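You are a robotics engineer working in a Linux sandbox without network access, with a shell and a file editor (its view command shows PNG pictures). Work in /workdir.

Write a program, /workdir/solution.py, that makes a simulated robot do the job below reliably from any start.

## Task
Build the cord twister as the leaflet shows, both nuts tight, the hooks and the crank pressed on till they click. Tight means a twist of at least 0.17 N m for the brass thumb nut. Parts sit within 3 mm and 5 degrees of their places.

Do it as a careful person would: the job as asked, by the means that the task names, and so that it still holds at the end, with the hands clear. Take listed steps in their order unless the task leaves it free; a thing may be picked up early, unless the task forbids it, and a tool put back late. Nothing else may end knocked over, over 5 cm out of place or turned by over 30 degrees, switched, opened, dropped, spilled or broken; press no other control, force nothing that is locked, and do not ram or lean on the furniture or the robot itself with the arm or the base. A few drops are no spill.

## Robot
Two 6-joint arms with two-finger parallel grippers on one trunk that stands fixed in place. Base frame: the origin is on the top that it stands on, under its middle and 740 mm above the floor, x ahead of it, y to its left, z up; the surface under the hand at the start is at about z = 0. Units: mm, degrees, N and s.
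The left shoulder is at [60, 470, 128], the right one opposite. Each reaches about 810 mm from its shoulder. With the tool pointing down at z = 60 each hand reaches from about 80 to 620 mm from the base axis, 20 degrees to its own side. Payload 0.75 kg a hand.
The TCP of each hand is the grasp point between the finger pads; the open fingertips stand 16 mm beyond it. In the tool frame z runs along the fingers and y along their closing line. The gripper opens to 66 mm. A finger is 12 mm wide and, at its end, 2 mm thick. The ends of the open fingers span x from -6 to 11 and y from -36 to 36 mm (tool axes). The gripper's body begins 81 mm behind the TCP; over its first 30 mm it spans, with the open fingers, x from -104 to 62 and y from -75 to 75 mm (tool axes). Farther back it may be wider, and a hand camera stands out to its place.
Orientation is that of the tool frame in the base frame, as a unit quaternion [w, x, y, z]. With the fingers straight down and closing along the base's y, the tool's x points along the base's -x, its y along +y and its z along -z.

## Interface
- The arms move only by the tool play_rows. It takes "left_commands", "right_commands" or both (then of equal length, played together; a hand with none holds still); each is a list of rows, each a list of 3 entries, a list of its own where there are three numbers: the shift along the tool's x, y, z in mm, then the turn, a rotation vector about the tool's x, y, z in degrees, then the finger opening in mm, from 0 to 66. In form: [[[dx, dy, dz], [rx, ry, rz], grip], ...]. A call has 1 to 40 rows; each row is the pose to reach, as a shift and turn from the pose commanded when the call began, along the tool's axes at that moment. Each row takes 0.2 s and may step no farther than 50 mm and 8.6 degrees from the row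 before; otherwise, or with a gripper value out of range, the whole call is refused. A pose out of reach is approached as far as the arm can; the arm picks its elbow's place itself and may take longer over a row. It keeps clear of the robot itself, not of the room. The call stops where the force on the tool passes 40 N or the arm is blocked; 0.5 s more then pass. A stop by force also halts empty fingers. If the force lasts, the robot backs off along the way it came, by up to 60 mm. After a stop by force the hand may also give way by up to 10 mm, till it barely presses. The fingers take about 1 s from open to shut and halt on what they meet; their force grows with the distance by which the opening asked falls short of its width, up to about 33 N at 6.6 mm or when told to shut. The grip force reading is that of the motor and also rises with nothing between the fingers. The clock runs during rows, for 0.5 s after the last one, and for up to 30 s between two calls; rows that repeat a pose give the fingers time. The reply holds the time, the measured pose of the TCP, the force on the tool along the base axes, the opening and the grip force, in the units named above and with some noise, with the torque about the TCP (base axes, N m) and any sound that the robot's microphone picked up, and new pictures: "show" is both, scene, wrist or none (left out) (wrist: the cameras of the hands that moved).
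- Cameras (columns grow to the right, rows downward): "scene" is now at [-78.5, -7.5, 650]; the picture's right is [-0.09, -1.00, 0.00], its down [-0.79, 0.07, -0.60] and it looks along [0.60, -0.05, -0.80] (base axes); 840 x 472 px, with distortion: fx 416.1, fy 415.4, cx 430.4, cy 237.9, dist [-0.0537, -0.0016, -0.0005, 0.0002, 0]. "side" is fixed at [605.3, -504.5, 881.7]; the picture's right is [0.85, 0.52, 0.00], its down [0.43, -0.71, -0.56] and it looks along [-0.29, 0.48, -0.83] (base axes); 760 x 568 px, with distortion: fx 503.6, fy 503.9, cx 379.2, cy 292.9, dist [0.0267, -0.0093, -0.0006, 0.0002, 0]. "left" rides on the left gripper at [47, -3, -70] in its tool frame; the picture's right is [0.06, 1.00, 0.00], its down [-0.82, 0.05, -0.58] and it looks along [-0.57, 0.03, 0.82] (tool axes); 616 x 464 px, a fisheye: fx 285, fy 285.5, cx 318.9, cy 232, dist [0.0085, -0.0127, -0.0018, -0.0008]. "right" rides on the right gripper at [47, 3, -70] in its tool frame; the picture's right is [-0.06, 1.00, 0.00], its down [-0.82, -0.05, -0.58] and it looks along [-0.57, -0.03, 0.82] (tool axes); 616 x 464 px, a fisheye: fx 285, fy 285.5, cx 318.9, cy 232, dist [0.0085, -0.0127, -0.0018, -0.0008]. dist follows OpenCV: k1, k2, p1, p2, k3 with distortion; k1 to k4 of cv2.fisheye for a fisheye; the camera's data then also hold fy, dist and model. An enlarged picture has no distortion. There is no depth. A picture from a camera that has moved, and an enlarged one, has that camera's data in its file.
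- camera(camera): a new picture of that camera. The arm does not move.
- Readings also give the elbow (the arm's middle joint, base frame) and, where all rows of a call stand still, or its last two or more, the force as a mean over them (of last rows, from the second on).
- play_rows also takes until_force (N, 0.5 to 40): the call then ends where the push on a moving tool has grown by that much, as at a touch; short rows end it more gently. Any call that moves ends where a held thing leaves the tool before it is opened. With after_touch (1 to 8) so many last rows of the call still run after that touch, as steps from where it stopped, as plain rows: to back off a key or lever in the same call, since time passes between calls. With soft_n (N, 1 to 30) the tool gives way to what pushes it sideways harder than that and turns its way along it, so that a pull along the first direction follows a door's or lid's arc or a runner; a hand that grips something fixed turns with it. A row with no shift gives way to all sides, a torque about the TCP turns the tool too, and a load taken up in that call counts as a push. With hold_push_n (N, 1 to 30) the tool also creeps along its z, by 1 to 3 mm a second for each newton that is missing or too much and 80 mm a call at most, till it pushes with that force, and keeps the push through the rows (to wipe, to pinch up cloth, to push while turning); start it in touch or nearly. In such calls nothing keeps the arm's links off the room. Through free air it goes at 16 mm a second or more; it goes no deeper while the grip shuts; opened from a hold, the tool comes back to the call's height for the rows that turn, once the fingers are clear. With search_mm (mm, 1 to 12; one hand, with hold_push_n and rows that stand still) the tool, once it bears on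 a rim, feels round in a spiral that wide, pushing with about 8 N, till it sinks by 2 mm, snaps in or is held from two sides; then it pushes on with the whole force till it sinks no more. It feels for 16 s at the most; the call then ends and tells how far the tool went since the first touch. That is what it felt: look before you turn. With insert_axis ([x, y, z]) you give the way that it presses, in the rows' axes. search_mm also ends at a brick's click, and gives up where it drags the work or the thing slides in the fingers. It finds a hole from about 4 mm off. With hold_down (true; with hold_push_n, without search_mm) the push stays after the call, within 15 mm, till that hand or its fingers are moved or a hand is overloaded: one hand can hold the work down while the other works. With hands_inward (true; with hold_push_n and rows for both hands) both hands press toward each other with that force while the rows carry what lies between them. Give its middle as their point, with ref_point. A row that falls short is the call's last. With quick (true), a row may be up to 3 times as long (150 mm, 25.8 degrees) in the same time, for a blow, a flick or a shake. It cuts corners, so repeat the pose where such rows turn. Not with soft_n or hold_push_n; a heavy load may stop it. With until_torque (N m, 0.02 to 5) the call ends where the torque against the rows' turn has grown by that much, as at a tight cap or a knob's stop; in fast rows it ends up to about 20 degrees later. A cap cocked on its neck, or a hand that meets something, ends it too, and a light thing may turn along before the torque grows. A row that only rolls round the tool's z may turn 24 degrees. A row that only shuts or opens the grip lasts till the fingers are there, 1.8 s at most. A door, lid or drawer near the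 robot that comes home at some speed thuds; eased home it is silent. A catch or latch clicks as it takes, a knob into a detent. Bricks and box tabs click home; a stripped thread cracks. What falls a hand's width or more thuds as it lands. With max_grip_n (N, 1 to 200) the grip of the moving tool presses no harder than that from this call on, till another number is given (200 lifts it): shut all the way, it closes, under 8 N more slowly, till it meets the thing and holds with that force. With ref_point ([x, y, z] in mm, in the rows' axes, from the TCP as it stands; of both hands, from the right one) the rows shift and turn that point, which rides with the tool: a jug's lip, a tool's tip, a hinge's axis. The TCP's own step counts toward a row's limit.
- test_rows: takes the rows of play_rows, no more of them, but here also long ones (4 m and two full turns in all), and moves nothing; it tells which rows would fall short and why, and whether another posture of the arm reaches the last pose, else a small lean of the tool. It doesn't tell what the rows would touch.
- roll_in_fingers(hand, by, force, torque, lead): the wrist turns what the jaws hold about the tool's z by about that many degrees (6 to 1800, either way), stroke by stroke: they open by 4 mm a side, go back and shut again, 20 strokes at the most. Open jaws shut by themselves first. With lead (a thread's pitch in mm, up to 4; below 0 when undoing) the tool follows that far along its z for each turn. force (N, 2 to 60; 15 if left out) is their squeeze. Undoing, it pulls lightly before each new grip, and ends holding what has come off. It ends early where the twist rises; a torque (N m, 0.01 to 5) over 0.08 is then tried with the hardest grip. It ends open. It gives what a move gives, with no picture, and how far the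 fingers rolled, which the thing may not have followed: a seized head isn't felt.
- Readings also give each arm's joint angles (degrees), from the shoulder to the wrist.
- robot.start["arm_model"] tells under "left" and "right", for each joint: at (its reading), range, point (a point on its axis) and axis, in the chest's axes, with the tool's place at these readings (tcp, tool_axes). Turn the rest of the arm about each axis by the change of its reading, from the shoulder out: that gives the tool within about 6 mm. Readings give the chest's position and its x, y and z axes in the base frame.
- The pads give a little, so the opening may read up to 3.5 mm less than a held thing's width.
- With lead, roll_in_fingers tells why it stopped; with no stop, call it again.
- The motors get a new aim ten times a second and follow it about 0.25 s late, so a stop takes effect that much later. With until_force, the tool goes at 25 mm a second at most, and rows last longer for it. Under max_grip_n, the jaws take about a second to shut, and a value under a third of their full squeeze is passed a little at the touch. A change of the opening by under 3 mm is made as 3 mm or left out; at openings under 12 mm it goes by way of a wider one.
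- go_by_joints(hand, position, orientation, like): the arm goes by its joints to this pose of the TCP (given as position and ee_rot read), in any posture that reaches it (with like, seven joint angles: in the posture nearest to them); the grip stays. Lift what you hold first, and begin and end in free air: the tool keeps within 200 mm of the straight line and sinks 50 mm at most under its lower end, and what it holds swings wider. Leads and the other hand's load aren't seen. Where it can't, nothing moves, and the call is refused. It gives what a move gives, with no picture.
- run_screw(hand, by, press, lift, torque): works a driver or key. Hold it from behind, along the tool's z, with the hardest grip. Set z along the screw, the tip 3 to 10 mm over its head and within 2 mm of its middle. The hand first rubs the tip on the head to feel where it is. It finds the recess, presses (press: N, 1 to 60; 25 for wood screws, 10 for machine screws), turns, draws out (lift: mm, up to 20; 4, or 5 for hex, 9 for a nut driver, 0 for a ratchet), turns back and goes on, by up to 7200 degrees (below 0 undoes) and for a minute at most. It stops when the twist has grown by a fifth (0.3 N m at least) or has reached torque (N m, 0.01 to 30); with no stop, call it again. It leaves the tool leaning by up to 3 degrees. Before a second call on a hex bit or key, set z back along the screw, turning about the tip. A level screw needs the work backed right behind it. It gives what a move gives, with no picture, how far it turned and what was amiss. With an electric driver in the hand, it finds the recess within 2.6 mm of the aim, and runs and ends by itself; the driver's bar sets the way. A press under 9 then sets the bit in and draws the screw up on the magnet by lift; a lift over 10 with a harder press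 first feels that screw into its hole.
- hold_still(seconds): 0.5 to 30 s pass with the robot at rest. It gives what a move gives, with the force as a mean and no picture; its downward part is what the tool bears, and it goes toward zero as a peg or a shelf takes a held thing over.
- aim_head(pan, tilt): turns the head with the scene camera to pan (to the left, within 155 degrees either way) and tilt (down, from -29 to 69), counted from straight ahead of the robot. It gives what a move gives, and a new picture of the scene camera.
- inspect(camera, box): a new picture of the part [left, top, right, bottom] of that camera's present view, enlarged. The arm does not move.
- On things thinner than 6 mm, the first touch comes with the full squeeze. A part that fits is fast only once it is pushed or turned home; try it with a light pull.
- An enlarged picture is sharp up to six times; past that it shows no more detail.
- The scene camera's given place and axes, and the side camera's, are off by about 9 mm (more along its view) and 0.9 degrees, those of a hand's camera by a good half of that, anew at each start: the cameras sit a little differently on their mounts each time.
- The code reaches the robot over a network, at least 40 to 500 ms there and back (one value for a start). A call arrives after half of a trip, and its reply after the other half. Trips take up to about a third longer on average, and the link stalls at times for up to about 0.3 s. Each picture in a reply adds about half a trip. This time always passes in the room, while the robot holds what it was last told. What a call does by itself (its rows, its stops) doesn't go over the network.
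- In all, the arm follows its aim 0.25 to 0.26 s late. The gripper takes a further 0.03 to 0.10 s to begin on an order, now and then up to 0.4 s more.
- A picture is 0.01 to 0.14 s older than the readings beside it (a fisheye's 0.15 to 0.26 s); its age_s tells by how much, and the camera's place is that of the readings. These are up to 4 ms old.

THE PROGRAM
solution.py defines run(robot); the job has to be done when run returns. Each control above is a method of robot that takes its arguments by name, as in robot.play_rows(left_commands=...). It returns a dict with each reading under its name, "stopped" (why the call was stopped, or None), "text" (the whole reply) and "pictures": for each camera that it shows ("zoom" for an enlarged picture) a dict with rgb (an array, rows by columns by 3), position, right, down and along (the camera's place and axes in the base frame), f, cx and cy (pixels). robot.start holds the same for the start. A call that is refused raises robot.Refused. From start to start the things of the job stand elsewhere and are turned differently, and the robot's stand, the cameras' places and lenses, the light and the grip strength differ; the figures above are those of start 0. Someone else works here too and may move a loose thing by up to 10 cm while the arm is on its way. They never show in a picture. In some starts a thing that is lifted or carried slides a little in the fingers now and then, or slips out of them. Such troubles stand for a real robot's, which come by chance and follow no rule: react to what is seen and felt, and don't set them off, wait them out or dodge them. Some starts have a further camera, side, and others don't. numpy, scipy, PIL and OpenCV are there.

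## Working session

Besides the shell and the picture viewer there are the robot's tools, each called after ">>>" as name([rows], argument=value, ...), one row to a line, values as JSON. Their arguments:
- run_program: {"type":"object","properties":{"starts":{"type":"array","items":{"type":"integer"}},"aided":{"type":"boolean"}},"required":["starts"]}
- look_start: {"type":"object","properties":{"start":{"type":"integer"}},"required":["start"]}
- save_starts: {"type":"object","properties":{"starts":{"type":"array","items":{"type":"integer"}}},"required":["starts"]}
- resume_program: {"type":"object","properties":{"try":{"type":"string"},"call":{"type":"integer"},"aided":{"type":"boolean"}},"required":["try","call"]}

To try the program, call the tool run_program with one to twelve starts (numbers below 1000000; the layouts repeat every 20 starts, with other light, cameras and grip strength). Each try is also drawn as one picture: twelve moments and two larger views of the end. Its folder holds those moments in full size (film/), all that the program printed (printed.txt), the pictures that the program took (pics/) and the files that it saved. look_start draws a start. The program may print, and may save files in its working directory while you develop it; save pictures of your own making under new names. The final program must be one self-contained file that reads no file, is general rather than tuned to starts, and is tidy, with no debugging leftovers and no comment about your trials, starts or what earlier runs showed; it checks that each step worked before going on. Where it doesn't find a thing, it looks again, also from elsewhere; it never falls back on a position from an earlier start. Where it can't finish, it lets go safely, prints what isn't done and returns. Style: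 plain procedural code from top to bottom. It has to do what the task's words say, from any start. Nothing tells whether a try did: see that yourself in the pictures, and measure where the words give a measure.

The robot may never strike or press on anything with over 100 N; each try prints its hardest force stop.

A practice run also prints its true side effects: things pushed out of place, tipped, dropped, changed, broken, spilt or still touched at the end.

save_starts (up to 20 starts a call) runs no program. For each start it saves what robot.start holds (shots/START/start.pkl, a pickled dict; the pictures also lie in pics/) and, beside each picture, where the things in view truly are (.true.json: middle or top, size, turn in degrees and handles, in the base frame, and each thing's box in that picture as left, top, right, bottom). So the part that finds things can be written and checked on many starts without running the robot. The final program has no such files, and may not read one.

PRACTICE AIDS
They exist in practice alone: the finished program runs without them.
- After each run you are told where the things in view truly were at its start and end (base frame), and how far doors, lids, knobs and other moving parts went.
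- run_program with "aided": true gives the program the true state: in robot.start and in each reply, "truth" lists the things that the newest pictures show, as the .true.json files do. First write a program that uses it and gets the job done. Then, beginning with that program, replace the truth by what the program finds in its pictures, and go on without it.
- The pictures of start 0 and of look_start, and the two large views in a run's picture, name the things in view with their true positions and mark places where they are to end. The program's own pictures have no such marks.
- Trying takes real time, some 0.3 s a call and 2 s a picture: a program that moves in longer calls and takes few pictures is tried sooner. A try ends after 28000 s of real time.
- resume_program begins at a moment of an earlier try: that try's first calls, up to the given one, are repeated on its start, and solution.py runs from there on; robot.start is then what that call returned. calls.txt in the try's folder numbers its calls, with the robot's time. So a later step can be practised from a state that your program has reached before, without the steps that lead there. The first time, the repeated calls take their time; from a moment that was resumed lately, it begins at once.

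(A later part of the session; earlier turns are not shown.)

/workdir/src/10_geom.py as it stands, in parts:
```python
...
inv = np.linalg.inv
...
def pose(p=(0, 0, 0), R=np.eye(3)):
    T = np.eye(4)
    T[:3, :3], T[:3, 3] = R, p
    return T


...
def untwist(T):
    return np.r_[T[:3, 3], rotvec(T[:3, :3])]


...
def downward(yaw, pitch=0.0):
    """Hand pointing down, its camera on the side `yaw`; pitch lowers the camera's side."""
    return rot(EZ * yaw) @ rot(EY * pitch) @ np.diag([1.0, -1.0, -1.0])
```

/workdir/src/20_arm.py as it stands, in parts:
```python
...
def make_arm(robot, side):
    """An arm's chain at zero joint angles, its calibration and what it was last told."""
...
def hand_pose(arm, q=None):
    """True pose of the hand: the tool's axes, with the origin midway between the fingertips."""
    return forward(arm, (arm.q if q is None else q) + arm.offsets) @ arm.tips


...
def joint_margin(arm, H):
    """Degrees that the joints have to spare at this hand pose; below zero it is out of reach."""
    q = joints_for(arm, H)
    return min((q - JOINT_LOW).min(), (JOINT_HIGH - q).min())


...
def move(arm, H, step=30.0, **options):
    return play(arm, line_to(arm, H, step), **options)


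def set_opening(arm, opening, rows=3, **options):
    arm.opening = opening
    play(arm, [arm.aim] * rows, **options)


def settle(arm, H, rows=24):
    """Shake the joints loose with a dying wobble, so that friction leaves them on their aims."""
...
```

```bash
cd /workdir && ls && cat build.sh && cat src/*.py
```

```text
__pycache__
build.sh
dev0.py
kin.py
lib.py
mont.py
pics
plot.py
runs
shots
solution.py
src
start0
tmp
vis0.py
#!/bin/bash
# build.sh [extra files]: library plus extra files -> solution.py
cd /workdir; cat src/[0-8]*.py > lib.py; cat lib.py "$@" > solution.py
from types import SimpleNamespace

import cv2
import numpy as np
from scipy.optimize import least_squares
from scipy.spatial.transform import Rotation

# ---------------------------------------------------------------- geometry

EX, EY, EZ = np.eye(3)
inv = np.linalg.inv
norm = np.linalg.norm


def rot(vector):
    """Rotation matrix of a rotation vector in degrees."""
    return cv2.Rodrigues(np.radians(np.asarray(vector, float)))[0]


def rotvec(R):
    return Rotation.from_matrix(R).as_rotvec(degrees=True)


def pose(p=(0, 0, 0), R=np.eye(3)):
    T = np.eye(4)
    T[:3, :3], T[:3, 3] = R, p
    return T


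def twist(x):
    return pose(x[:3], rot(x[3:]))


def untwist(T):
    return np.r_[T[:3, 3], rotvec(T[:3, :3])]


def apply(T, points):
    return np.asarray(points, float) @ T[:3, :3].T + T[:3, 3]


def unit(v):
    return v / np.maximum(norm(v, axis=-1, keepdims=True), 1e-12)


def wrap(angle, period=360.0):
    return (angle + period / 2) % period - period / 2


def heading(v):
    return np.degrees(np.arctan2(v[1], v[0]))


def angle_between(a, b):
    return np.degrees(np.arctan2(norm(np.cross(a, b)), np.dot(a, b)))


def angle_about(axis, a, b):
    return np.degrees(np.arctan2(np.cross(a, b) @ axis, a @ b - (a @ axis) * (b @ axis)))


def turn_onto(a, b):
    """The smallest rotation that takes direction a to direction b."""
    return rot(unit(np.cross(a, b)) * angle_between(a, b))


def orthonormal(columns):
    u, _, v = np.linalg.svd(np.array(columns, float).T)
    return u @ v


def flat_pose(x, y, z=0.0, yaw=0.0):
    return pose((x, y, z), rot(EZ * yaw))


def shifted(T, offset):
    return pose(T[:3, 3] + offset, T[:3, :3])


def blend(A, B, s):
    turn = rotvec(A[:3, :3].T @ B[:3, :3])
    return pose(A[:3, 3] + s * (B[:3, 3] - A[:3, 3]), A[:3, :3] @ rot(s * turn))


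def downward(yaw, pitch=0.0):
    """Hand pointing down, its camera on the side `yaw`; pitch lowers the camera's side."""
    return rot(EZ * yaw) @ rot(EY * pitch) @ np.diag([1.0, -1.0, -1.0])


# ---------------------------------------------------------------- arms

JOINTS = [0, 1, 3, 4, 5, 6]
JOINT_LOW = np.array([-170, -95, 22, -170, 12, -168.0])
JOINT_HIGH = np.array([170, 67, 165, 170, 120, 168.0])
DITHER = np.array([0.75, 1.5, -1.2, 0.9, 1.2, 0.9])


def make_arm(robot, side):
    """An arm's chain at zero joint angles, its calibration and what it was last told."""
    model = robot.start["arm_model"][side]
    chest = np.array(robot.start["chest position"])
    arm = SimpleNamespace(robot=robot, side=side, sign=1 if side == "left" else -1, opening=66.0,
                          points=np.array(model["point"])[JOINTS] + chest,
                          axes=unit(np.array(model["axis"])[JOINTS]),
                          home=pose(model["tcp"] + chest, orthonormal(model["tool_axes"])),
                          offsets=np.zeros(6), tips=pose((0, 0, 16)))
    frames = joint_frames(arm, -np.array(model["at"])[JOINTS])
    arm.points = np.array([apply(T, p) for T, p in zip(frames, arm.points)])
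    arm.axes = np.array([T[:3, :3] @ a for T, a in zip(frames, arm.axes)])
    arm.home = frames[-1] @ arm.home
    take_reading(arm, robot.start)
    arm.aim = arm.q.copy()
    arm.mount = inv(forward(arm, arm.q)) @ given_camera_pose(robot.start["pictures"][side])
    return arm


def joint_frames(arm, q):
    frames, T = [], np.eye(4)
    for point, axis, angle in zip(arm.points, arm.axes, q):
        R = rot(axis * angle)
        T = T @ pose(point - R @ point, R)
        frames.append(T)
    return frames


def forward(arm, q):
    return joint_frames(arm, q)[-1] @ arm.home


def inverse(arm, T):
    """Joint angles for a tool pose, elbow up and wrist unflipped; stretched if it is too far."""
    shoulder, elbow, wrist = arm.points[[1, 2, 4]]
    goal = apply(T @ inv(arm.home), wrist) - shoulder
    a, b = norm(elbow - shoulder), norm(wrist - elbow)
    q = np.zeros(6)
    q[0] = angle_about(arm.axes[0], np.cross(arm.axes[1], EZ), goal)
    bend = np.degrees(np.arccos(np.clip((goal @ goal - a * a - b * b) / (2 * a * b), -1, 1)))
    q[2] = bend - angle_about(arm.axes[2], elbow - shoulder, wrist - elbow)
    frames = joint_frames(arm, q)
    q[1] = angle_about(frames[0][:3, :3] @ arm.axes[1], apply(frames[2], wrist) - shoulder, goal)
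    basis = orthonormal([arm.axes[3], arm.axes[4], np.cross(arm.axes[3], arm.axes[4])])
    rest = joint_frames(arm, q)[2][:3, :3].T @ T[:3, :3] @ arm.home[:3, :3].T
    q[3:] = Rotation.from_matrix(basis.T @ rest @ basis).as_euler("XYX", degrees=True)
    q[5] *= np.sign(arm.axes[3] @ arm.axes[5])
    return q


def take_reading(arm, reply):
    """Joint angles that best agree with both the joint readings and the tool's read pose."""
    w, x, y, z = reply[arm.side + "_ee_rot"]
    read = pose(reply[arm.side + "_position"], Rotation.from_quat([x, y, z, w]).as_matrix())
    q = np.array(reply[arm.side + "_joint angles"])[JOINTS]
    back = inv(forward(arm, q))
    jacobian = np.array([untwist(back @ forward(arm, q + 0.01 * step)) / 0.01 for step in np.eye(6)]).T
    weight = np.repeat([1 / 0.08, 1 / 0.05], 3)
    arm.q = q + np.linalg.lstsq(np.vstack([jacobian * weight[:, None], np.eye(6) / 0.035]),
                                np.r_[untwist(back @ read) * weight, np.zeros(6)], rcond=None)[0]
    arm.width = reply[arm.side + "_grip_width"]
    arm.force = np.array(reply[arm.side + "_ft_force"])
    arm.reply = reply


def hand_pose(arm, q=None):
    """True pose of the hand: the tool's axes, with the origin midway between the fingertips."""
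    return forward(arm, (arm.q if q is None else q) + arm.offsets) @ arm.tips


def joints_for(arm, H):
    return inverse(arm, H @ inv(arm.tips)) - arm.offsets


def joint_margin(arm, H):
    """Degrees that the joints have to spare at this hand pose; below zero it is out of reach."""
    q = joints_for(arm, H)
    return min((q - JOINT_LOW).min(), (JOINT_HIGH - q).min())


def play(arm, aims, **options):
    """Send the arm through these joint aims, a row each. False if it was stopped on the way."""
    while len(aims):
        back = inv(forward(arm, arm.aim))
        count = min(40, len(aims))
        while count > 1 and np.abs(np.array(aims[:count]) - arm.aim).sum(1).max() > 170:
            count -= 1
        steps = [untwist(back @ forward(arm, q)) for q in aims[:count]]
        rows = [[s[:3].tolist(), s[3:].tolist(), float(arm.opening)] for s in steps]
        take_reading(arm, arm.robot.play_rows(**{arm.side + "_commands": rows}, **options))
        arm.aim, aims = np.array(aims[count - 1]), aims[count:]
        stopped = arm.reply["stopped"] or "out of reach" in arm.reply["text"]
        if stopped or "hold_push_n" in options or "soft_n" in options or np.abs(arm.aim - arm.q).max() > 4:
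            arm.aim = arm.q.copy()
            return not stopped
    return True


def eased(count):
    """Fractions of a way that start and end gently."""
    ramp = np.minimum(np.minimum(np.arange(count) + 1, np.arange(count)[::-1] + 1), 3)
    return np.cumsum(ramp) / ramp.sum()


def line_to(arm, H, step=30.0, start=None):
    """Joint aims that take the hand to H on a straight line; the turn is spread over the joints."""
    q0 = arm.aim if start is None else start
    q1 = joints_for(arm, H)
    p0, p1 = hand_pose(arm, q0)[:3, 3], H[:3, 3]
    count = int(max(norm(p1 - p0) / step, np.abs(q1 - q0).max() / 6)) + 1
    while True:
        aims = [joints_for(arm, pose(p0 + s * (p1 - p0), hand_pose(arm, q0 + s * (q1 - q0))[:3, :3]))
                for s in eased(count + 2 * (count > 1))]
        tools = [forward(arm, q) for q in [q0] + aims]
        steps = np.array([untwist(inv(A) @ B) for A, B in zip(tools, tools[1:])])
        if norm(steps[:, :3], axis=1).max() < 45 and norm(steps[:, 3:], axis=1).max() < 7.5 or count > 150:
            return aims
        count += 1 + count // 8


def move(arm, H, step=30.0, **options):
    return play(arm, line_to(arm, H, step), **options)


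def set_opening(arm, opening, rows=3, **options):
    arm.opening = opening
    play(arm, [arm.aim] * rows, **options)


def settle(arm, H, rows=24):
    """Shake the joints loose with a dying wobble, so that friction leaves them on their aims."""
    q = joints_for(arm, H)
    wobble = [q + DITHER * (1 - i / rows) * (-1) ** i for i in range(rows)]
    play(arm, line_to(arm, H) + wobble + [q])
    arm.aim += 0.7 * (arm.q - arm.aim)


# ---------------------------------------------------------------- pictures

def given_camera_pose(picture):
    return pose(picture["position"], orthonormal([picture[k] for k in ("right", "down", "along")]))


def pixels(lens, points):
    """Pixels of points given in the camera's frame."""
    x, y, z = np.moveaxis(np.asarray(points, float), -1, 0)
    if lens.get("model") == "fisheye":
        radius = np.hypot(x, y) + 1e-9
        angle = np.arctan2(radius, z)
        scale = angle * np.polyval(np.r_[lens["dist"][::-1], 1], np.minimum(angle ** 2, 2.2)) / radius
    else:
        scale = 1 / np.maximum(z, 1e-3)
    return np.stack([lens["cx"] + lens["f"] * x * scale, lens["cy"] + lens.get("fy", lens["f"]) * y * scale], -1)


def rays(lens, uv):
    """Unit rays of pixels, in the camera's frame."""
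    xy = (np.asarray(uv, float) - [lens["cx"], lens["cy"]]) / [lens["f"], lens.get("fy", lens["f"])]
    radius = norm(xy, axis=-1, keepdims=True) + 1e-9
    angle = np.arctan(radius)
    if lens.get("model") == "fisheye":
        for _ in range(6):
            angle = radius / np.polyval(np.r_[lens["dist"][::-1], 1], np.minimum(angle ** 2, 2.2))
    return np.concatenate([xy * np.sin(angle) / radius, np.cos(angle)], -1)


def sample(image, uv):
    uv = np.asarray(uv, np.float32)
    grid = uv if uv.ndim == 3 else uv[:, None]
    values = cv2.remap(image, grid[..., 0], grid[..., 1], cv2.INTER_LINEAR, borderMode=cv2.BORDER_REPLICATE)
    return values if uv.ndim == 3 else values[:, 0]
```

```bash
cd /workdir && cat vis0.py && cat tmp/bedba.py && cat tmp/cal.py
```

```text
import numpy as np, cv2
from scipy.spatial.transform import Rotation as Rot
def pose(p=(0,0,0),R=np.eye(3)):
    T=np.eye(4); T[:3,:3]=R; T[:3,3]=p; return T
def rv(v): return Rot.from_rotvec(v,degrees=True).as_matrix()
def rlog(R): return Rot.from_matrix(R).as_rotvec(degrees=True)
def twist(x): return pose(x[:3],rv(x[3:]))
def untwist(T): return np.r_[T[:3,3],rlog(T[:3,:3])]
inv=np.linalg.inv
def app(T,P): return np.asarray(P)@T[:3,:3].T+T[:3,3]
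def campose(pic):
    U,_,V=np.linalg.svd(np.array([pic["right"],pic["down"],pic["along"]]).T)
    return pose(pic["position"],U@V)
def pixels(pic,P):
    P=np.asarray(P,float); x,y,z=P[...,0],P[...,1],P[...,2]
    if pic.get("model")=="fisheye":
        r=np.hypot(x,y)+1e-9; t=np.arctan2(r,z); k=pic["dist"]; t2=np.minimum(t*t,2.2)
        s=t*(1+t2*(k[0]+t2*(k[1]+t2*(k[2]+t2*k[3]))))/r
    else: s=1/np.maximum(z,1e-6)
    return np.stack([pic["cx"]+pic["f"]*x*s,pic["cy"]+pic.get("fy",pic["f"])*y*s],-1)
def rays(pic,uv):
    uv=np.asarray(uv,float); x=(uv[...,0]-pic["cx"])/pic["f"]; y=(uv[...,1]-pic["cy"])/pic.get("fy",pic["f"])
    r=np.hypot(x,y)+1e-9
    if pic.get("model")=="fisheye":
        k=pic["dist"]; t=r.copy()
        for _ in range(6):
            t2=np.minimum(t*t,2.2); t=r/(1+t2*(k[0]+t2*(k[1]+t2*(k[2]+t2*k[3]))))
    else: t=np.arctan(r)
    return np.stack([np.sin(t)*x/r,np.sin(t)*y/r,np.cos(t)],-1)
def sample(img,uv):
    uv=np.asarray(uv,np.float32)
    return cv2.remap(img,uv[...,0],uv[...,1],cv2.INTER_LINEAR,borderMode=cv2.BORDER_REPLICATE)
def find_edges(ch,uv,n,reach):
    s=np.arange(-reach-2,reach+2.1,0.5)
    t=np.stack([-n[:,1],n[:,0]],1)
    prof=sum(sample(ch,uv[:,None]+n[:,None]*s[None,:,None]+t[:,None]*k) for k in (-1,0,1))/3
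    g=prof[:,:-4]-prof[:,4:]; s=s[2:-2]
    sc=g*np.exp(-0.5*(s/(reach*1.2))**2)
    i=np.clip(sc.argmax(1),1,len(s)-2); k=np.arange(len(uv))
    a,b,c=g[k,i-1],g[k,i],g[k,i+1]
    off=np.clip(0.5*(a-c)/np.minimum(a-2*b+c,-1e-6),-1,1)
    return s[i]+0.5*off,b
import sys,pickle; sys.path.insert(0,'.')
from vis0 import *; from mont import mont
from scipy.optimize import least_squares
np.set_printoptions(precision=2,suppress=True,linewidth=200)
# params: hx,hy,ztop,zbot, rw, x0..x3, xs, ys, zw, postA, postB, rpost, zpost
G0=np.array([130,58,15.,2,9,55.5,16.5,-14.8,-45.5,-61,26.5,17,112,-108,8,32])
def model(G,eye):
    hx,hy,zt,zb,rw=G[:5]; P=[];N=[];K=[]
    for n,half,ln in (((1,0),hx,hy),((-1,0),hx,hy),((0,1),hy,hx),((0,-1),hy,hx)):
        n=np.array(n+(0,),float); t=np.array([-n[1],n[0],0]); m=20 if ln<100 else 40
        vis=eye@n>(130 if n[0] else 58)
        s=np.linspace(-1,1,m)*((58 if n[0] else 130)-8)
        p=n*half+s[:,None]*t+[0,0,zb if vis else zt]
        P.append(p); N.append(np.tile(n*(1 if not vis else 1),(m,1))); K+=[0]*m
    a=np.arange(24)*np.pi/12; c=np.stack([np.cos(a),np.sin(a),0*a],1)
    for x,y in [(G[5],0),(G[6],0),(G[7],0),(G[8],0),(G[9],G[10]),(G[9],-G[10])]:
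        P.append([x,y,G[11]]+c*rw); N.append(-c); K+=[1]*24
    for x in G[12:14]:
        P.append([x,0,G[15]]+c*G[14]); N.append(-c); K+=[2]*24
    return np.vstack(P),np.vstack(N),np.array(K)
def normals(pic,T,P,N):
    t=np.cross([0,0,1],N); uv=pixels(pic,app(T,P)); d=pixels(pic,app(T,P+t*0.1))-uv; o=pixels(pic,app(T,P+N*0.1))-uv
    n=np.stack([d[:,1],-d[:,0]],1); n/=np.linalg.norm(n,axis=1)[:,None]; n*=np.sign((n*o).sum(1))[:,None]
    return uv,n
def track(pic,T,G,reaches):
    rgb=pic["rgb"].astype(np.float32); ch=cv2.GaussianBlur(rgb[...,2]-rgb[...,0],(0,0),0.7)
    dark=cv2.dilate(((rgb.max(2)<60)&(ch<12)).astype(np.uint8),np.ones((5,5)))
    for reach in reaches:
        eye=inv(T)[:3,3]; P,N,K=model(G,eye); uv,n=normals(pic,T,P,N)
        d,st=find_edges(ch,uv,n,reach); tg=uv+n*d[:,None]
        ok=(st>12)&(tg[:,0]>3)&(tg[:,0]<612)&(tg[:,1]>3)&(tg[:,1]<460)&(sample(dark,tg[:,None])[:,0]==0)&(np.hypot(tg[:,0]-319,tg[:,1]-232)<300)
        if reach>9: ok&=K==0
        T0=T
        f=lambda x:((pixels(pic,app(T0@twist(x),P[ok]))-tg[ok])*n[ok]).sum(1)
        r=least_squares(lambda x:np.r_[f(x),x/np.array([9,9,4,3,3,3])*(3 if reach>9 else .1)],np.zeros(6),loss="cauchy",f_scale=max(reach/6,0.4)); T=T0@twist(r.x)
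    return T,dict(ok=ok,tg=tg,n=n,eye=eye,res=f(r.x),K=K)
if __name__=="__main__":
    V=[]
    for run in ("008_start0","008_start8"):
        L=pickle.load(open(f"runs/{run}/log.pkl","rb"))
        b=[t for t in L[0]["r"]["truth"] if "bed" in t["name"]][0]
        TB=pose(b["centre"][:2]+[0],rv([0,0,b["yaw"]]))
        for h in ("right","left"):
            E=[e for e in L if e["tag"]=="view" and e["hand"]==h]; corr=np.eye(4)
            for i,e in enumerate(E):
                pic=e["r"]["pictures"][h]; C=campose(pic)
                bb=[t for t in e["r"]["truth"] if "bed" in t["name"]]
                if bb: TB=pose(bb[0]["centre"][:2]+[0],rv([0,0,bb[0]["yaw"]]))
                T,m=track(pic,inv(C)@TB,G0,(30,30,20,12,8,5,3,2))
                good=(abs(m["res"])<1).sum()
                Ct=TB@inv(T)
                print(run,h,i,good,np.median(abs(m["res"])).round(2),Ct[:3,3]-C[:3,3],rlog(Ct[:3,:3]@C[:3,:3].T))
                if good>130: V.append(dict(run=run,h=h,i=i,pic=pic,T=T,m=m,TB=TB,r=e["r"],start=L[0]["r"]))
    pickle.dump(V,open("tmp/views.pkl","wb"))
import sys,pickle; sys.path.insert(0,'.'); sys.path.insert(0,'tmp')
from bedba import *
from kin import Kin,IDX,R_of
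V,G=pickle.load(open("tmp/views2.pkl","rb"))
G=np.array([129.3,57.3,15.3,7,9.1,53.7,15.8,-14.6,-45,-60.2,26.33,19,114,-106,8.05,32])
for v in V: v["T"],v["m"]=track(v["pic"],v["T"],G,(4,2,2))
def gravity(K,q):
    p,R,P,A=K.fk(q,True)
    coms=[(P[1]+P[2])/2,(P[2]+P[3])/2,(P[3]+P[4])/2,P[4]+(p-P[4])*0.25,P[4]+(p-P[4])*0.5-R[:,0]*15]
    m=[0.8,0.35,0.45,0.12,0.85]
    return np.array([sum(np.cross(coms[k]-P[j],[0,0,-9.81e-3*m[k]])@A[j] for k in range(max(j-1,0),5)) for j in range(6)])
for run in ("008_start0","008_start8"):
  for h in ("right","left"):
    W=[v for v in V if v["run"]==run and v["h"]==h and (abs(v["m"]["res"])<0.6).sum()>140]
    if run=="008_start0" and h=="right": W=[v for v in W if v["i"]<20]
    if run=="008_start0" and h=="left": W=[v for v in W if v["i"]<20]
    K=Kin(W[0]["start"],h)
    for v in W:
        v["q"]=K.meas(v["r"],h); v["Tr"]=pose(*K.fk(v["q"])); v["g"]=gravity(K,v["q"])
    M=inv(W[0]["Tr"])@campose(W[0]["pic"])
    for mode in (0,1,2):
        def f(x,raw=False):
            out=[]
            for v in W:
                q=v["q"]+x[:6]+x[15:21]*v["g"]*(mode>0)+x[21:27]*np.tanh(v["g"]/0.03)*(mode>1)
                C=pose(*K.fk(q))@M@twist(x[6:12])
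                TB=W[0]["TB"]@twist([x[12],x[13],0,0,0,x[14]])
                out.append(untwist(inv(TB)@C@v["T"]))
            out=np.array(out)
            if raw: return out
            return np.r_[(out*[1,1,1,5,5,5]).ravel(),x/np.array([3]*6+[5]*3+[.6]*3+[.5,.5,.4]+[1]*6+[.5]*6)*0.4]
        r=least_squares(f,np.zeros(27),loss="soft_l1",f_scale=0.7); R=f(r.x,True)
        print(run,h,len(W),"mode",mode,"dq",r.x[:6],"cam",r.x[6:12],"bed",r.x[12:15],"sag",r.x[15:21] if mode else "",r.x[21:] if mode>1 else "","rms",np.sqrt((R**2).mean(0)))
    if h=="right" and run[-1]=="8":
        for v,e in zip(W,R): print("   ",v["i"],e,v["g"])
```

View /workdir/start0/pics/000_scene.png

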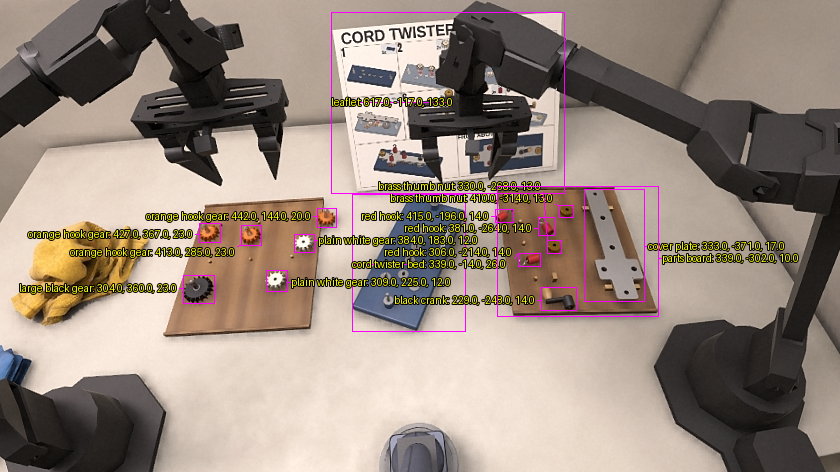

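View /workdir/start0/pics/000_right.png

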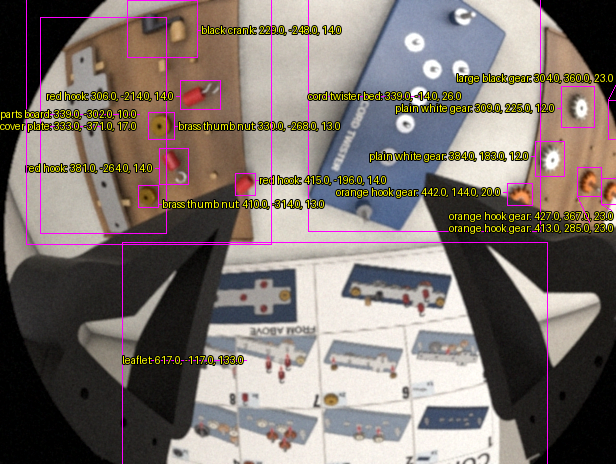

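```bash
cd /workdir && ls runs runs/008_start0 pics shots/0 shots/0/pics; ls tmp | head -80; cat mont.py; cat shots/0/pics/000_scene.true.json | python3 -c "
import json,sys
d=json.load(sys.stdin)
for t in (d if isinstance(d,list) else d.get('things',d)): print(t)
"
```

```text
pics:

runs:
002_start0
003_start0
004_start0
005_start0
006_start0
006_start1
007_start1
008_start0
008_start8

runs/008_start0:
calls.txt
film
film.png
log.pkl
pics
printed.txt
solution.py

shots/0:
pics
start.pkl

shots/0/pics:
000_left.json
000_left.png
000_left.true.json
000_right.json
000_right.png
000_right.true.json
000_scene.json
000_scene.png
000_scene.true.json
000_side.json
000_side.png
000_side.true.json
a.png
an.py
b.png
bedba.py
bedba2.py
cal.py
m0.png
m12.png
m18.png
m6.png
views.pkl
views2.pkl
import sys,cv2,numpy as np,glob,os
def mont(files,out,cols=3,w=None):
    ims=[]
    for f in files:
        im=cv2.imread(f) if isinstance(f,str) else f
        if w: im=cv2.resize(im,(w,int(im.shape[0]*w/im.shape[1])),interpolation=cv2.INTER_AREA)
        if isinstance(f,str): cv2.putText(im,os.path.basename(f)[:-4],(4,16),cv2.FONT_HERSHEY_SIMPLEX,0.55,(0,255,0),2)
        ims.append(im)
    H=max(i.shape[0] for i in ims);W=max(i.shape[1] for i in ims)
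    rows=(len(ims)+cols-1)//cols
    M=np.zeros((rows*H,cols*W,3),np.uint8)
    for k,i in enumerate(ims):
        M[k//cols*H:k//cols*H+i.shape[0],k%cols*W:k%cols*W+i.shape[1]]=i
    cv2.imwrite(out,M)
if __name__=="__main__":
    out,cols,w=sys.argv[1],int(sys.argv[2]),int(sys.argv[3])
    mont(sys.argv[4:],out,cols,w or None)
{'name': 'cord twister bed', 'centre': [339.0, -14.0, 26.0], 'size': [260.0, 116.0, 52.0], 'yaw': -25.0, 'tilt': 0, 'foot_top_z': [0.0, 52.0], 'box': [352, 194, 465, 331]}
{'name': 'plain white gear', 'centre': [384.0, 183.0, 12.0], 'size': [34.0, 34.0, 12.0], 'yaw': -176.0, 'tilt': 0, 'foot_top_z': [6.0, 18.0], 'box': [294, 234, 314, 252]}
{'name': 'plain white gear', 'centre': [309.0, 225.0, 12.0], 'size': [34.0, 34.0, 12.0], 'yaw': 8.0, 'tilt': 0, 'foot_top_z': [6.0, 18.0], 'box': [266, 270, 287, 291]}
{'name': 'orange hook gear', 'centre': [427.0, 367.0, 23.0], 'size': [34.0, 34.0, 34.0], 'yaw': -110.0, 'tilt': 0, 'foot_top_z': [6.0, 40.0], 'box': [199, 223, 220, 242]}
{'name': 'orange hook gear', 'centre': [442.0, 144.0, 20.0], 'size': [34.0, 34.0, 34.0], 'yaw': -16.0, 'tilt': 14, 'foot_top_z': [-1.0, 42.0], 'box': [317, 208, 336, 227]}
{'name': 'orange hook gear', 'centre': [413.0, 285.0, 23.0], 'size': [34.0, 34.0, 34.0], 'yaw': -134.0, 'tilt': 0, 'foot_top_z': [6.0, 40.0], 'box': [241, 225, 261, 245]}
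{'name': 'large black gear', 'centre': [304.0, 360.0, 23.0], 'size': [49.0, 49.0, 34.0], 'yaw': 26.0, 'tilt': 0, 'foot_top_z': [6.0, 40.0], 'box': [183, 275, 214, 303]}
{'name': 'cover plate', 'centre': [333.0, -371.0, 17.0], 'size': [244.0, 76.0, 6.0], 'yaw': -5.0, 'tilt': 0, 'foot_top_z': [14.0, 20.0], 'box': [584, 189, 644, 301]}
{'name': 'brass thumb nut', 'centre': [410.0, -314.0, 13.0], 'size': [24.0, 24.0, 14.0], 'yaw': 80.0, 'tilt': 0, 'foot_top_z': [6.0, 20.0], 'box': [559, 205, 573, 217]}
{'name': 'brass thumb nut', 'centre': [330.0, -268.0, 13.0], 'size': [24.0, 24.0, 14.0], 'yaw': -156.0, 'tilt': 0, 'foot_top_z': [6.0, 20.0], 'box': [547, 240, 561, 253]}
{'name': 'red hook', 'centre': [306.0, -214.0, 14.0], 'size': [16.0, 16.0, 40.0], 'yaw': -167.0, 'tilt': 90, 'foot_top_z': [3.0, 25.0], 'box': [518, 253, 540, 266]}
{'name': 'red hook', 'centre': [415.0, -196.0, 14.0], 'size': [16.0, 16.0, 40.0], 'yaw': 34.0, 'tilt': 90, 'foot_top_z': [2.0, 25.0], 'box': [495, 209, 513, 222]}
{'name': 'red hook', 'centre': [381.0, -264.0, 14.0], 'size': [16.0, 16.0, 40.0], 'yaw': 108.0, 'tilt': 90, 'foot_top_z': [3.0, 25.0], 'box': [538, 217, 554, 235]}
{'name': 'black crank', 'centre': [229.0, -248.0, 14.0], 'size': [46.0, 18.0, 40.0], 'yaw': 91.0, 'tilt': 89, 'foot_top_z': [4.0, 25.0], 'box': [541, 287, 576, 310]}
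{'name': 'parts board', 'centre': [339.0, -302.0, 10.0], 'size': [240.0, 280.0, 19.0], 'yaw': -95.0, 'tilt': 0, 'foot_top_z': [0.0, 19.0], 'box': [497, 186, 658, 316]}
{'name': 'leaflet', 'centre': [617.0, -117.0, 133.0], 'size': [420.0, 193.0, 265.0], 'yaw': -87.0, 'tilt': 0, 'foot_top_z': [0.0, 265.0], 'box': [331, 12, 564, 193]}
```

```bash
cd /workdir && mkdir -p dev && cat > dev/log.py <<'EOF'

# ---- development harness
import pickle as _pickle, sys as _sys, traceback as _tb
np.set_printoptions(precision=1, suppress=True, linewidth=200)
class Logger:
    def __init__(s, robot):
        s._r = robot; s.start = robot.start; s.Refused = robot.Refused; s.log = [("start", {}, robot.start)]; s.n = 0; s.truth = robot.start.get("truth")
    def __getattr__(s, name):
        f = getattr(s._r, name)
        def call(**k):
            r = f(**k); s.n += 1; s.log.append((name, k, r))
            if r.get("truth"): s.truth = r["truth"]
            return r
        return call
    def save(s):
        _pickle.dump(s.log, open("log.pkl", "wb"))
def run(robot):
    robot = Logger(robot)
    try: main(robot)
    except Exception: print(_tb.format_exc()[-1500:])
    robot.save()
EOF
cat > dev/t1.py <<'EOF'
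def main(robot):
    arms=[make_arm(robot,s) for s in ("left","right")]
    for arm in arms:
        H=pose((200,arm.sign*150,150),downward(180))
        print(arm.side,joint_margin(arm,H))
        move(arm,H); print("err",untwist(inv(H)@hand_pose(arm)))
        H=pose((190,arm.sign*130,70),downward(180,-20))
        print(joint_margin(arm,H))
        settle(arm,H); print("err",untwist(inv(H)@hand_pose(arm)))
        for o in (66,50,34,20,10,0):
            set_opening(arm,o,rows=6)
            r=robot.camera(camera=arm.side)
            print(o,arm.width,arm.reply[arm.side+"_grasp_force"],list(r.keys())[:3], len(r))
            if o in (34,10): robot.inspect(camera=arm.side,box=[220,110,420,310])
        set_opening(arm,66)
        move(arm,pose((200,arm.sign*300,200),downward(180)))
    print(r["text"])
EOF
./build.sh dev/log.py dev/t1.py
```

```text
(no output)
```

>>> run_program(starts=[0,3], aided=true)

```text
start 0: the program ran to its end; ended at 58 s after 36 calls; force stops 0; side effects: none; picture: runs/009_start0/film.png
truly, at the start (base frame, mm): cord twister bed middle [339.0, -14.0, 26.0], turned -25.0 degrees; plain white gear middle [384.0, 183.0, 12.0], turned -176.0 degrees; plain white gear middle [309.0, 225.0, 12.0], turned 8.0 degrees; orange hook gear middle [427.0, 367.0, 23.0], turned -110.0 degrees; orange hook gear middle [442.0, 144.0, 20.0], turned -16.0 degrees; orange hook gear middle [413.0, 285.0, 23.0], turned -134.0 degrees; large black gear middle [304.0, 360.0, 23.0], turned 26.0 degrees; cover plate middle [333.0, -371.0, 17.0], turned -5.0 degrees; brass thumb nut middle [410.0, -314.0, 13.0], turned 80.0 degrees; brass thumb nut middle [330.0, -268.0, 13.0], turned -156.0 degrees; red hook middle [306.0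, -214.0, 14.0], turned -167.0 degrees; red hook middle [415.0, -196.0, 14.0], turned 34.0 degrees; red hook middle [381.0, -264.0, 14.0], turned 108.0 degrees; black crank middle [229.0, -248.0, 14.0], turned 91.0 degrees; parts board middle [339.0, -302.0, 10.0], turned -95.0 degrees; leaflet middle [617.0, -117.0, 133.0], turned -87.0 degrees
truly, at the end (base frame, mm): cord twister bed middle [339.0, -14.0, 26.0], turned -25.0 degrees; plain white gear middle [384.0, 183.0, 12.0], turned -176.0 degrees; plain white gear middle [309.0, 225.0, 12.0], turned 8.0 degrees; orange hook gear middle [427.0, 367.0, 23.0], turned -110.0 degrees; orange hook gear middle [442.0, 144.0, 20.0], turned -16.0 degrees; orange hook gear middle [413.0, 285.0, 23.0], turned -134.0 degrees; large black gear middle [304.0, 360.0, 23.0], turned 26.0 degrees; cover plate middle [333.0, -371.0, 17.0], turned -5.0 degrees; brass thumb nut middle [410.0, -314.0, 13.0], turned 80.0 degrees; brass thumb nut middle [330.0, -268.0, 13.0], turned -156.0 degrees; red hook middle [306.0, -214.0, 14.0], turned -167.0 degrees; red hook middle [415.0, -196.0, 14.0], turned 34.0 degrees; red hook middle [381.0, -264.0, 14.0], turned 108.0 degrees; black crank middle [229.0, -248.0, 14.0], turned 91.0 degrees; parts board middle [339.0, -302.0, 10.0], turned -95.0 degrees; parts board middle [361.0, 279.0, 7.0], turned -91.0 degrees
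left 42.07868075117233
err [-1.7 -0.7 -2.  -0.1 -0.2 -0.1]
45.01750150173258
err [-1.3  1.1  2.  -0.6 -0.1  0. ]
66 66.0 0.0 ['stopped', 'text', 'taken'] 5
50 49.9 0.0 ['stopped', 'text', 'taken'] 5
34 34.0 0.1 ['stopped', 'text', 'taken'] 5
20 20.0 0.0 ['stopped', 'text', 'taken'] 5
10 9.9 0.0 ['stopped', 'text', 'taken'] 5
0 0.0 25.6 ['stopped', 'text', 'taken'] 5
right 42.07762955374709
err [-2.3 -1.4  2.5  0.3  0.1 -0. ]
45.01378490817966
err [-2.1  0.5  0.6  0.1 -0.3  0.1]
66 66.0 0.2 ['stopped', 'text', 'taken'] 5
50 49.9 0.1 ['stopped', 'text', 'taken'] 5
34 34.0 0.1 ['stopped', 'text', 'taken'] 5
20 20.0 0.0 ['stopped', 'text', 'taken'] 5
10 9.9 0.1 ['stopped', 'text', 'taken'] 5
0 0.0 25.6 ['stopped', 'text', 'taken'] 5
taken

start 3: the program ran to its end; ended at 55 s after 36 calls; force stops 0; side effects: none; picture: runs/009_start3/film.png
truly, at the start (base frame, mm): cord twister bed middle [280.0, 12.0, 26.0], turned -30.0 degrees; plain white gear middle [470.0, 403.0, 6.0], turned -123.0 degrees; plain white gear middle [427.0, 244.0, 12.0], turned -164.0 degrees; orange hook gear middle [347.0, 274.0, 23.0], turned 45.0 degrees; orange hook gear middle [378.0, 178.0, 23.0], turned -148.0 degrees; orange hook gear middle [256.0, 212.0, 23.0], turned -139.0 degrees; large black gear middle [370.0, 367.0, 23.0], turned 70.0 degrees; cover plate middle [315.0, -385.0, 17.0], turned 0.0 degrees; brass thumb nut middle [369.0, -186.0, 10.0], turned -7.0 degrees; brass thumb nut middle [303.0, -284.0, 13.0], turned 130.0 degrees; red hook middle [413.0, -294.0, 14.0], turned -26.0 degrees; red hook middle [271.0, -205.0, 14.0], turned -157.0 degrees; red hook middle [432.0, -203.0, 14.0], turned 105.0 degrees; black crank middle [107.0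, -190.0, 8.0], turned -90.0 degrees; parts board middle [316.0, 267.0, 7.0], turned -90.0 degrees; leaflet middle [578.0, -54.0, 133.0], turned -89.0 degrees
truly, at the end (base frame, mm): cord twister bed middle [280.0, 12.0, 26.0], turned -30.0 degrees; plain white gear middle [470.0, 403.0, 6.0], turned -123.0 degrees; plain white gear middle [427.0, 244.0, 12.0], turned -164.0 degrees; orange hook gear middle [347.0, 274.0, 23.0], turned 45.0 degrees; orange hook gear middle [378.0, 178.0, 23.0], turned -148.0 degrees; orange hook gear middle [256.0, 212.0, 23.0], turned -139.0 degrees; large black gear middle [370.0, 367.0, 23.0], turned 70.0 degrees; cover plate middle [315.0, -385.0, 17.0], turned 0.0 degrees; brass thumb nut middle [369.0, -186.0, 10.0], turned -7.0 degrees; brass thumb nut middle [303.0, -284.0, 13.0], turned 130.0 degrees; red hook middle [413.0, -294.0, 14.0], turned -26.0 degrees; red hook middle [271.0, -205.0, 14.0], turned -157.0 degrees; red hook middle [432.0, -203.0, 14.0], turned 105.0 degrees; black crank middle [107.0, -190.0, 8.0], turned -90.0 degrees; parts board middle [315.0, -315.0, 10.0], turned -90.0 degrees; parts board middle [316.0, 267.0, 7.0], turned -90.0 degrees
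left 42.07920843323514
err [-0.1 -0.2  3.9 -0.6 -0.   0.3]
45.01713917475516
err [-1.5  1.   1.3 -0.4 -0.2  0. ]
66 66.0 0.1 ['stopped', 'text', 'taken'] 5
50 50.0 0.1 ['stopped', 'text', 'taken'] 5
34 34.0 0.0 ['stopped', 'text', 'taken'] 5
20 20.0 0.0 ['stopped', 'text', 'taken'] 5
10 10.0 0.0 ['stopped', 'text', 'taken'] 5
0 0.0 25.5 ['stopped', 'text', 'taken'] 5
right 42.08141618533688
err [-0.6  1.8  2.2  0.5  0.1 -0. ]
45.02005875926436
err [-0.9 -0.8  0.7  0.1 -0.2 -0.1]
66 66.0 0.1 ['stopped', 'text', 'taken'] 5
50 50.0 0.1 ['stopped', 'text', 'taken'] 5
34 34.0 0.1 ['stopped', 'text', 'taken'] 5
20 20.0 0.0 ['stopped', 'text', 'taken'] 5
10 10.0 0.0 ['stopped', 'text', 'taken'] 5
0 0.0 24.8 ['stopped', 'text', 'taken'] 5
taken
```

```bash
cd /workdir && ls runs/009_start0/pics | tr '\n' ' ' && python3 mont.py tmp/a.png 4 460 $(ls runs/009_start0/pics/*.png | tail -8)
```

```text
000_left.json 000_left.png 000_right.json 000_right.png 000_scene.json 000_scene.png 000_side.json 000_side.png 005_left.json 005_left.png 007_left.json 007_left.png 010_left.json 010_left.png 011_zoom.json 011_zoom.png 013_left.json 013_left.png 016_left.json 016_left.png 017_zoom.json 017_zoom.png 019_left.json 019_left.png 028_right.json 028_right.png 030_right.json 030_right.png 033_right.json 033_right.png 034_zoom.json 034_zoom.png 036_right.json 036_right.png 039_right.json 039_right.png 040_zoom.json 040_zoom.png 042_right.json 042_right.png 
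```

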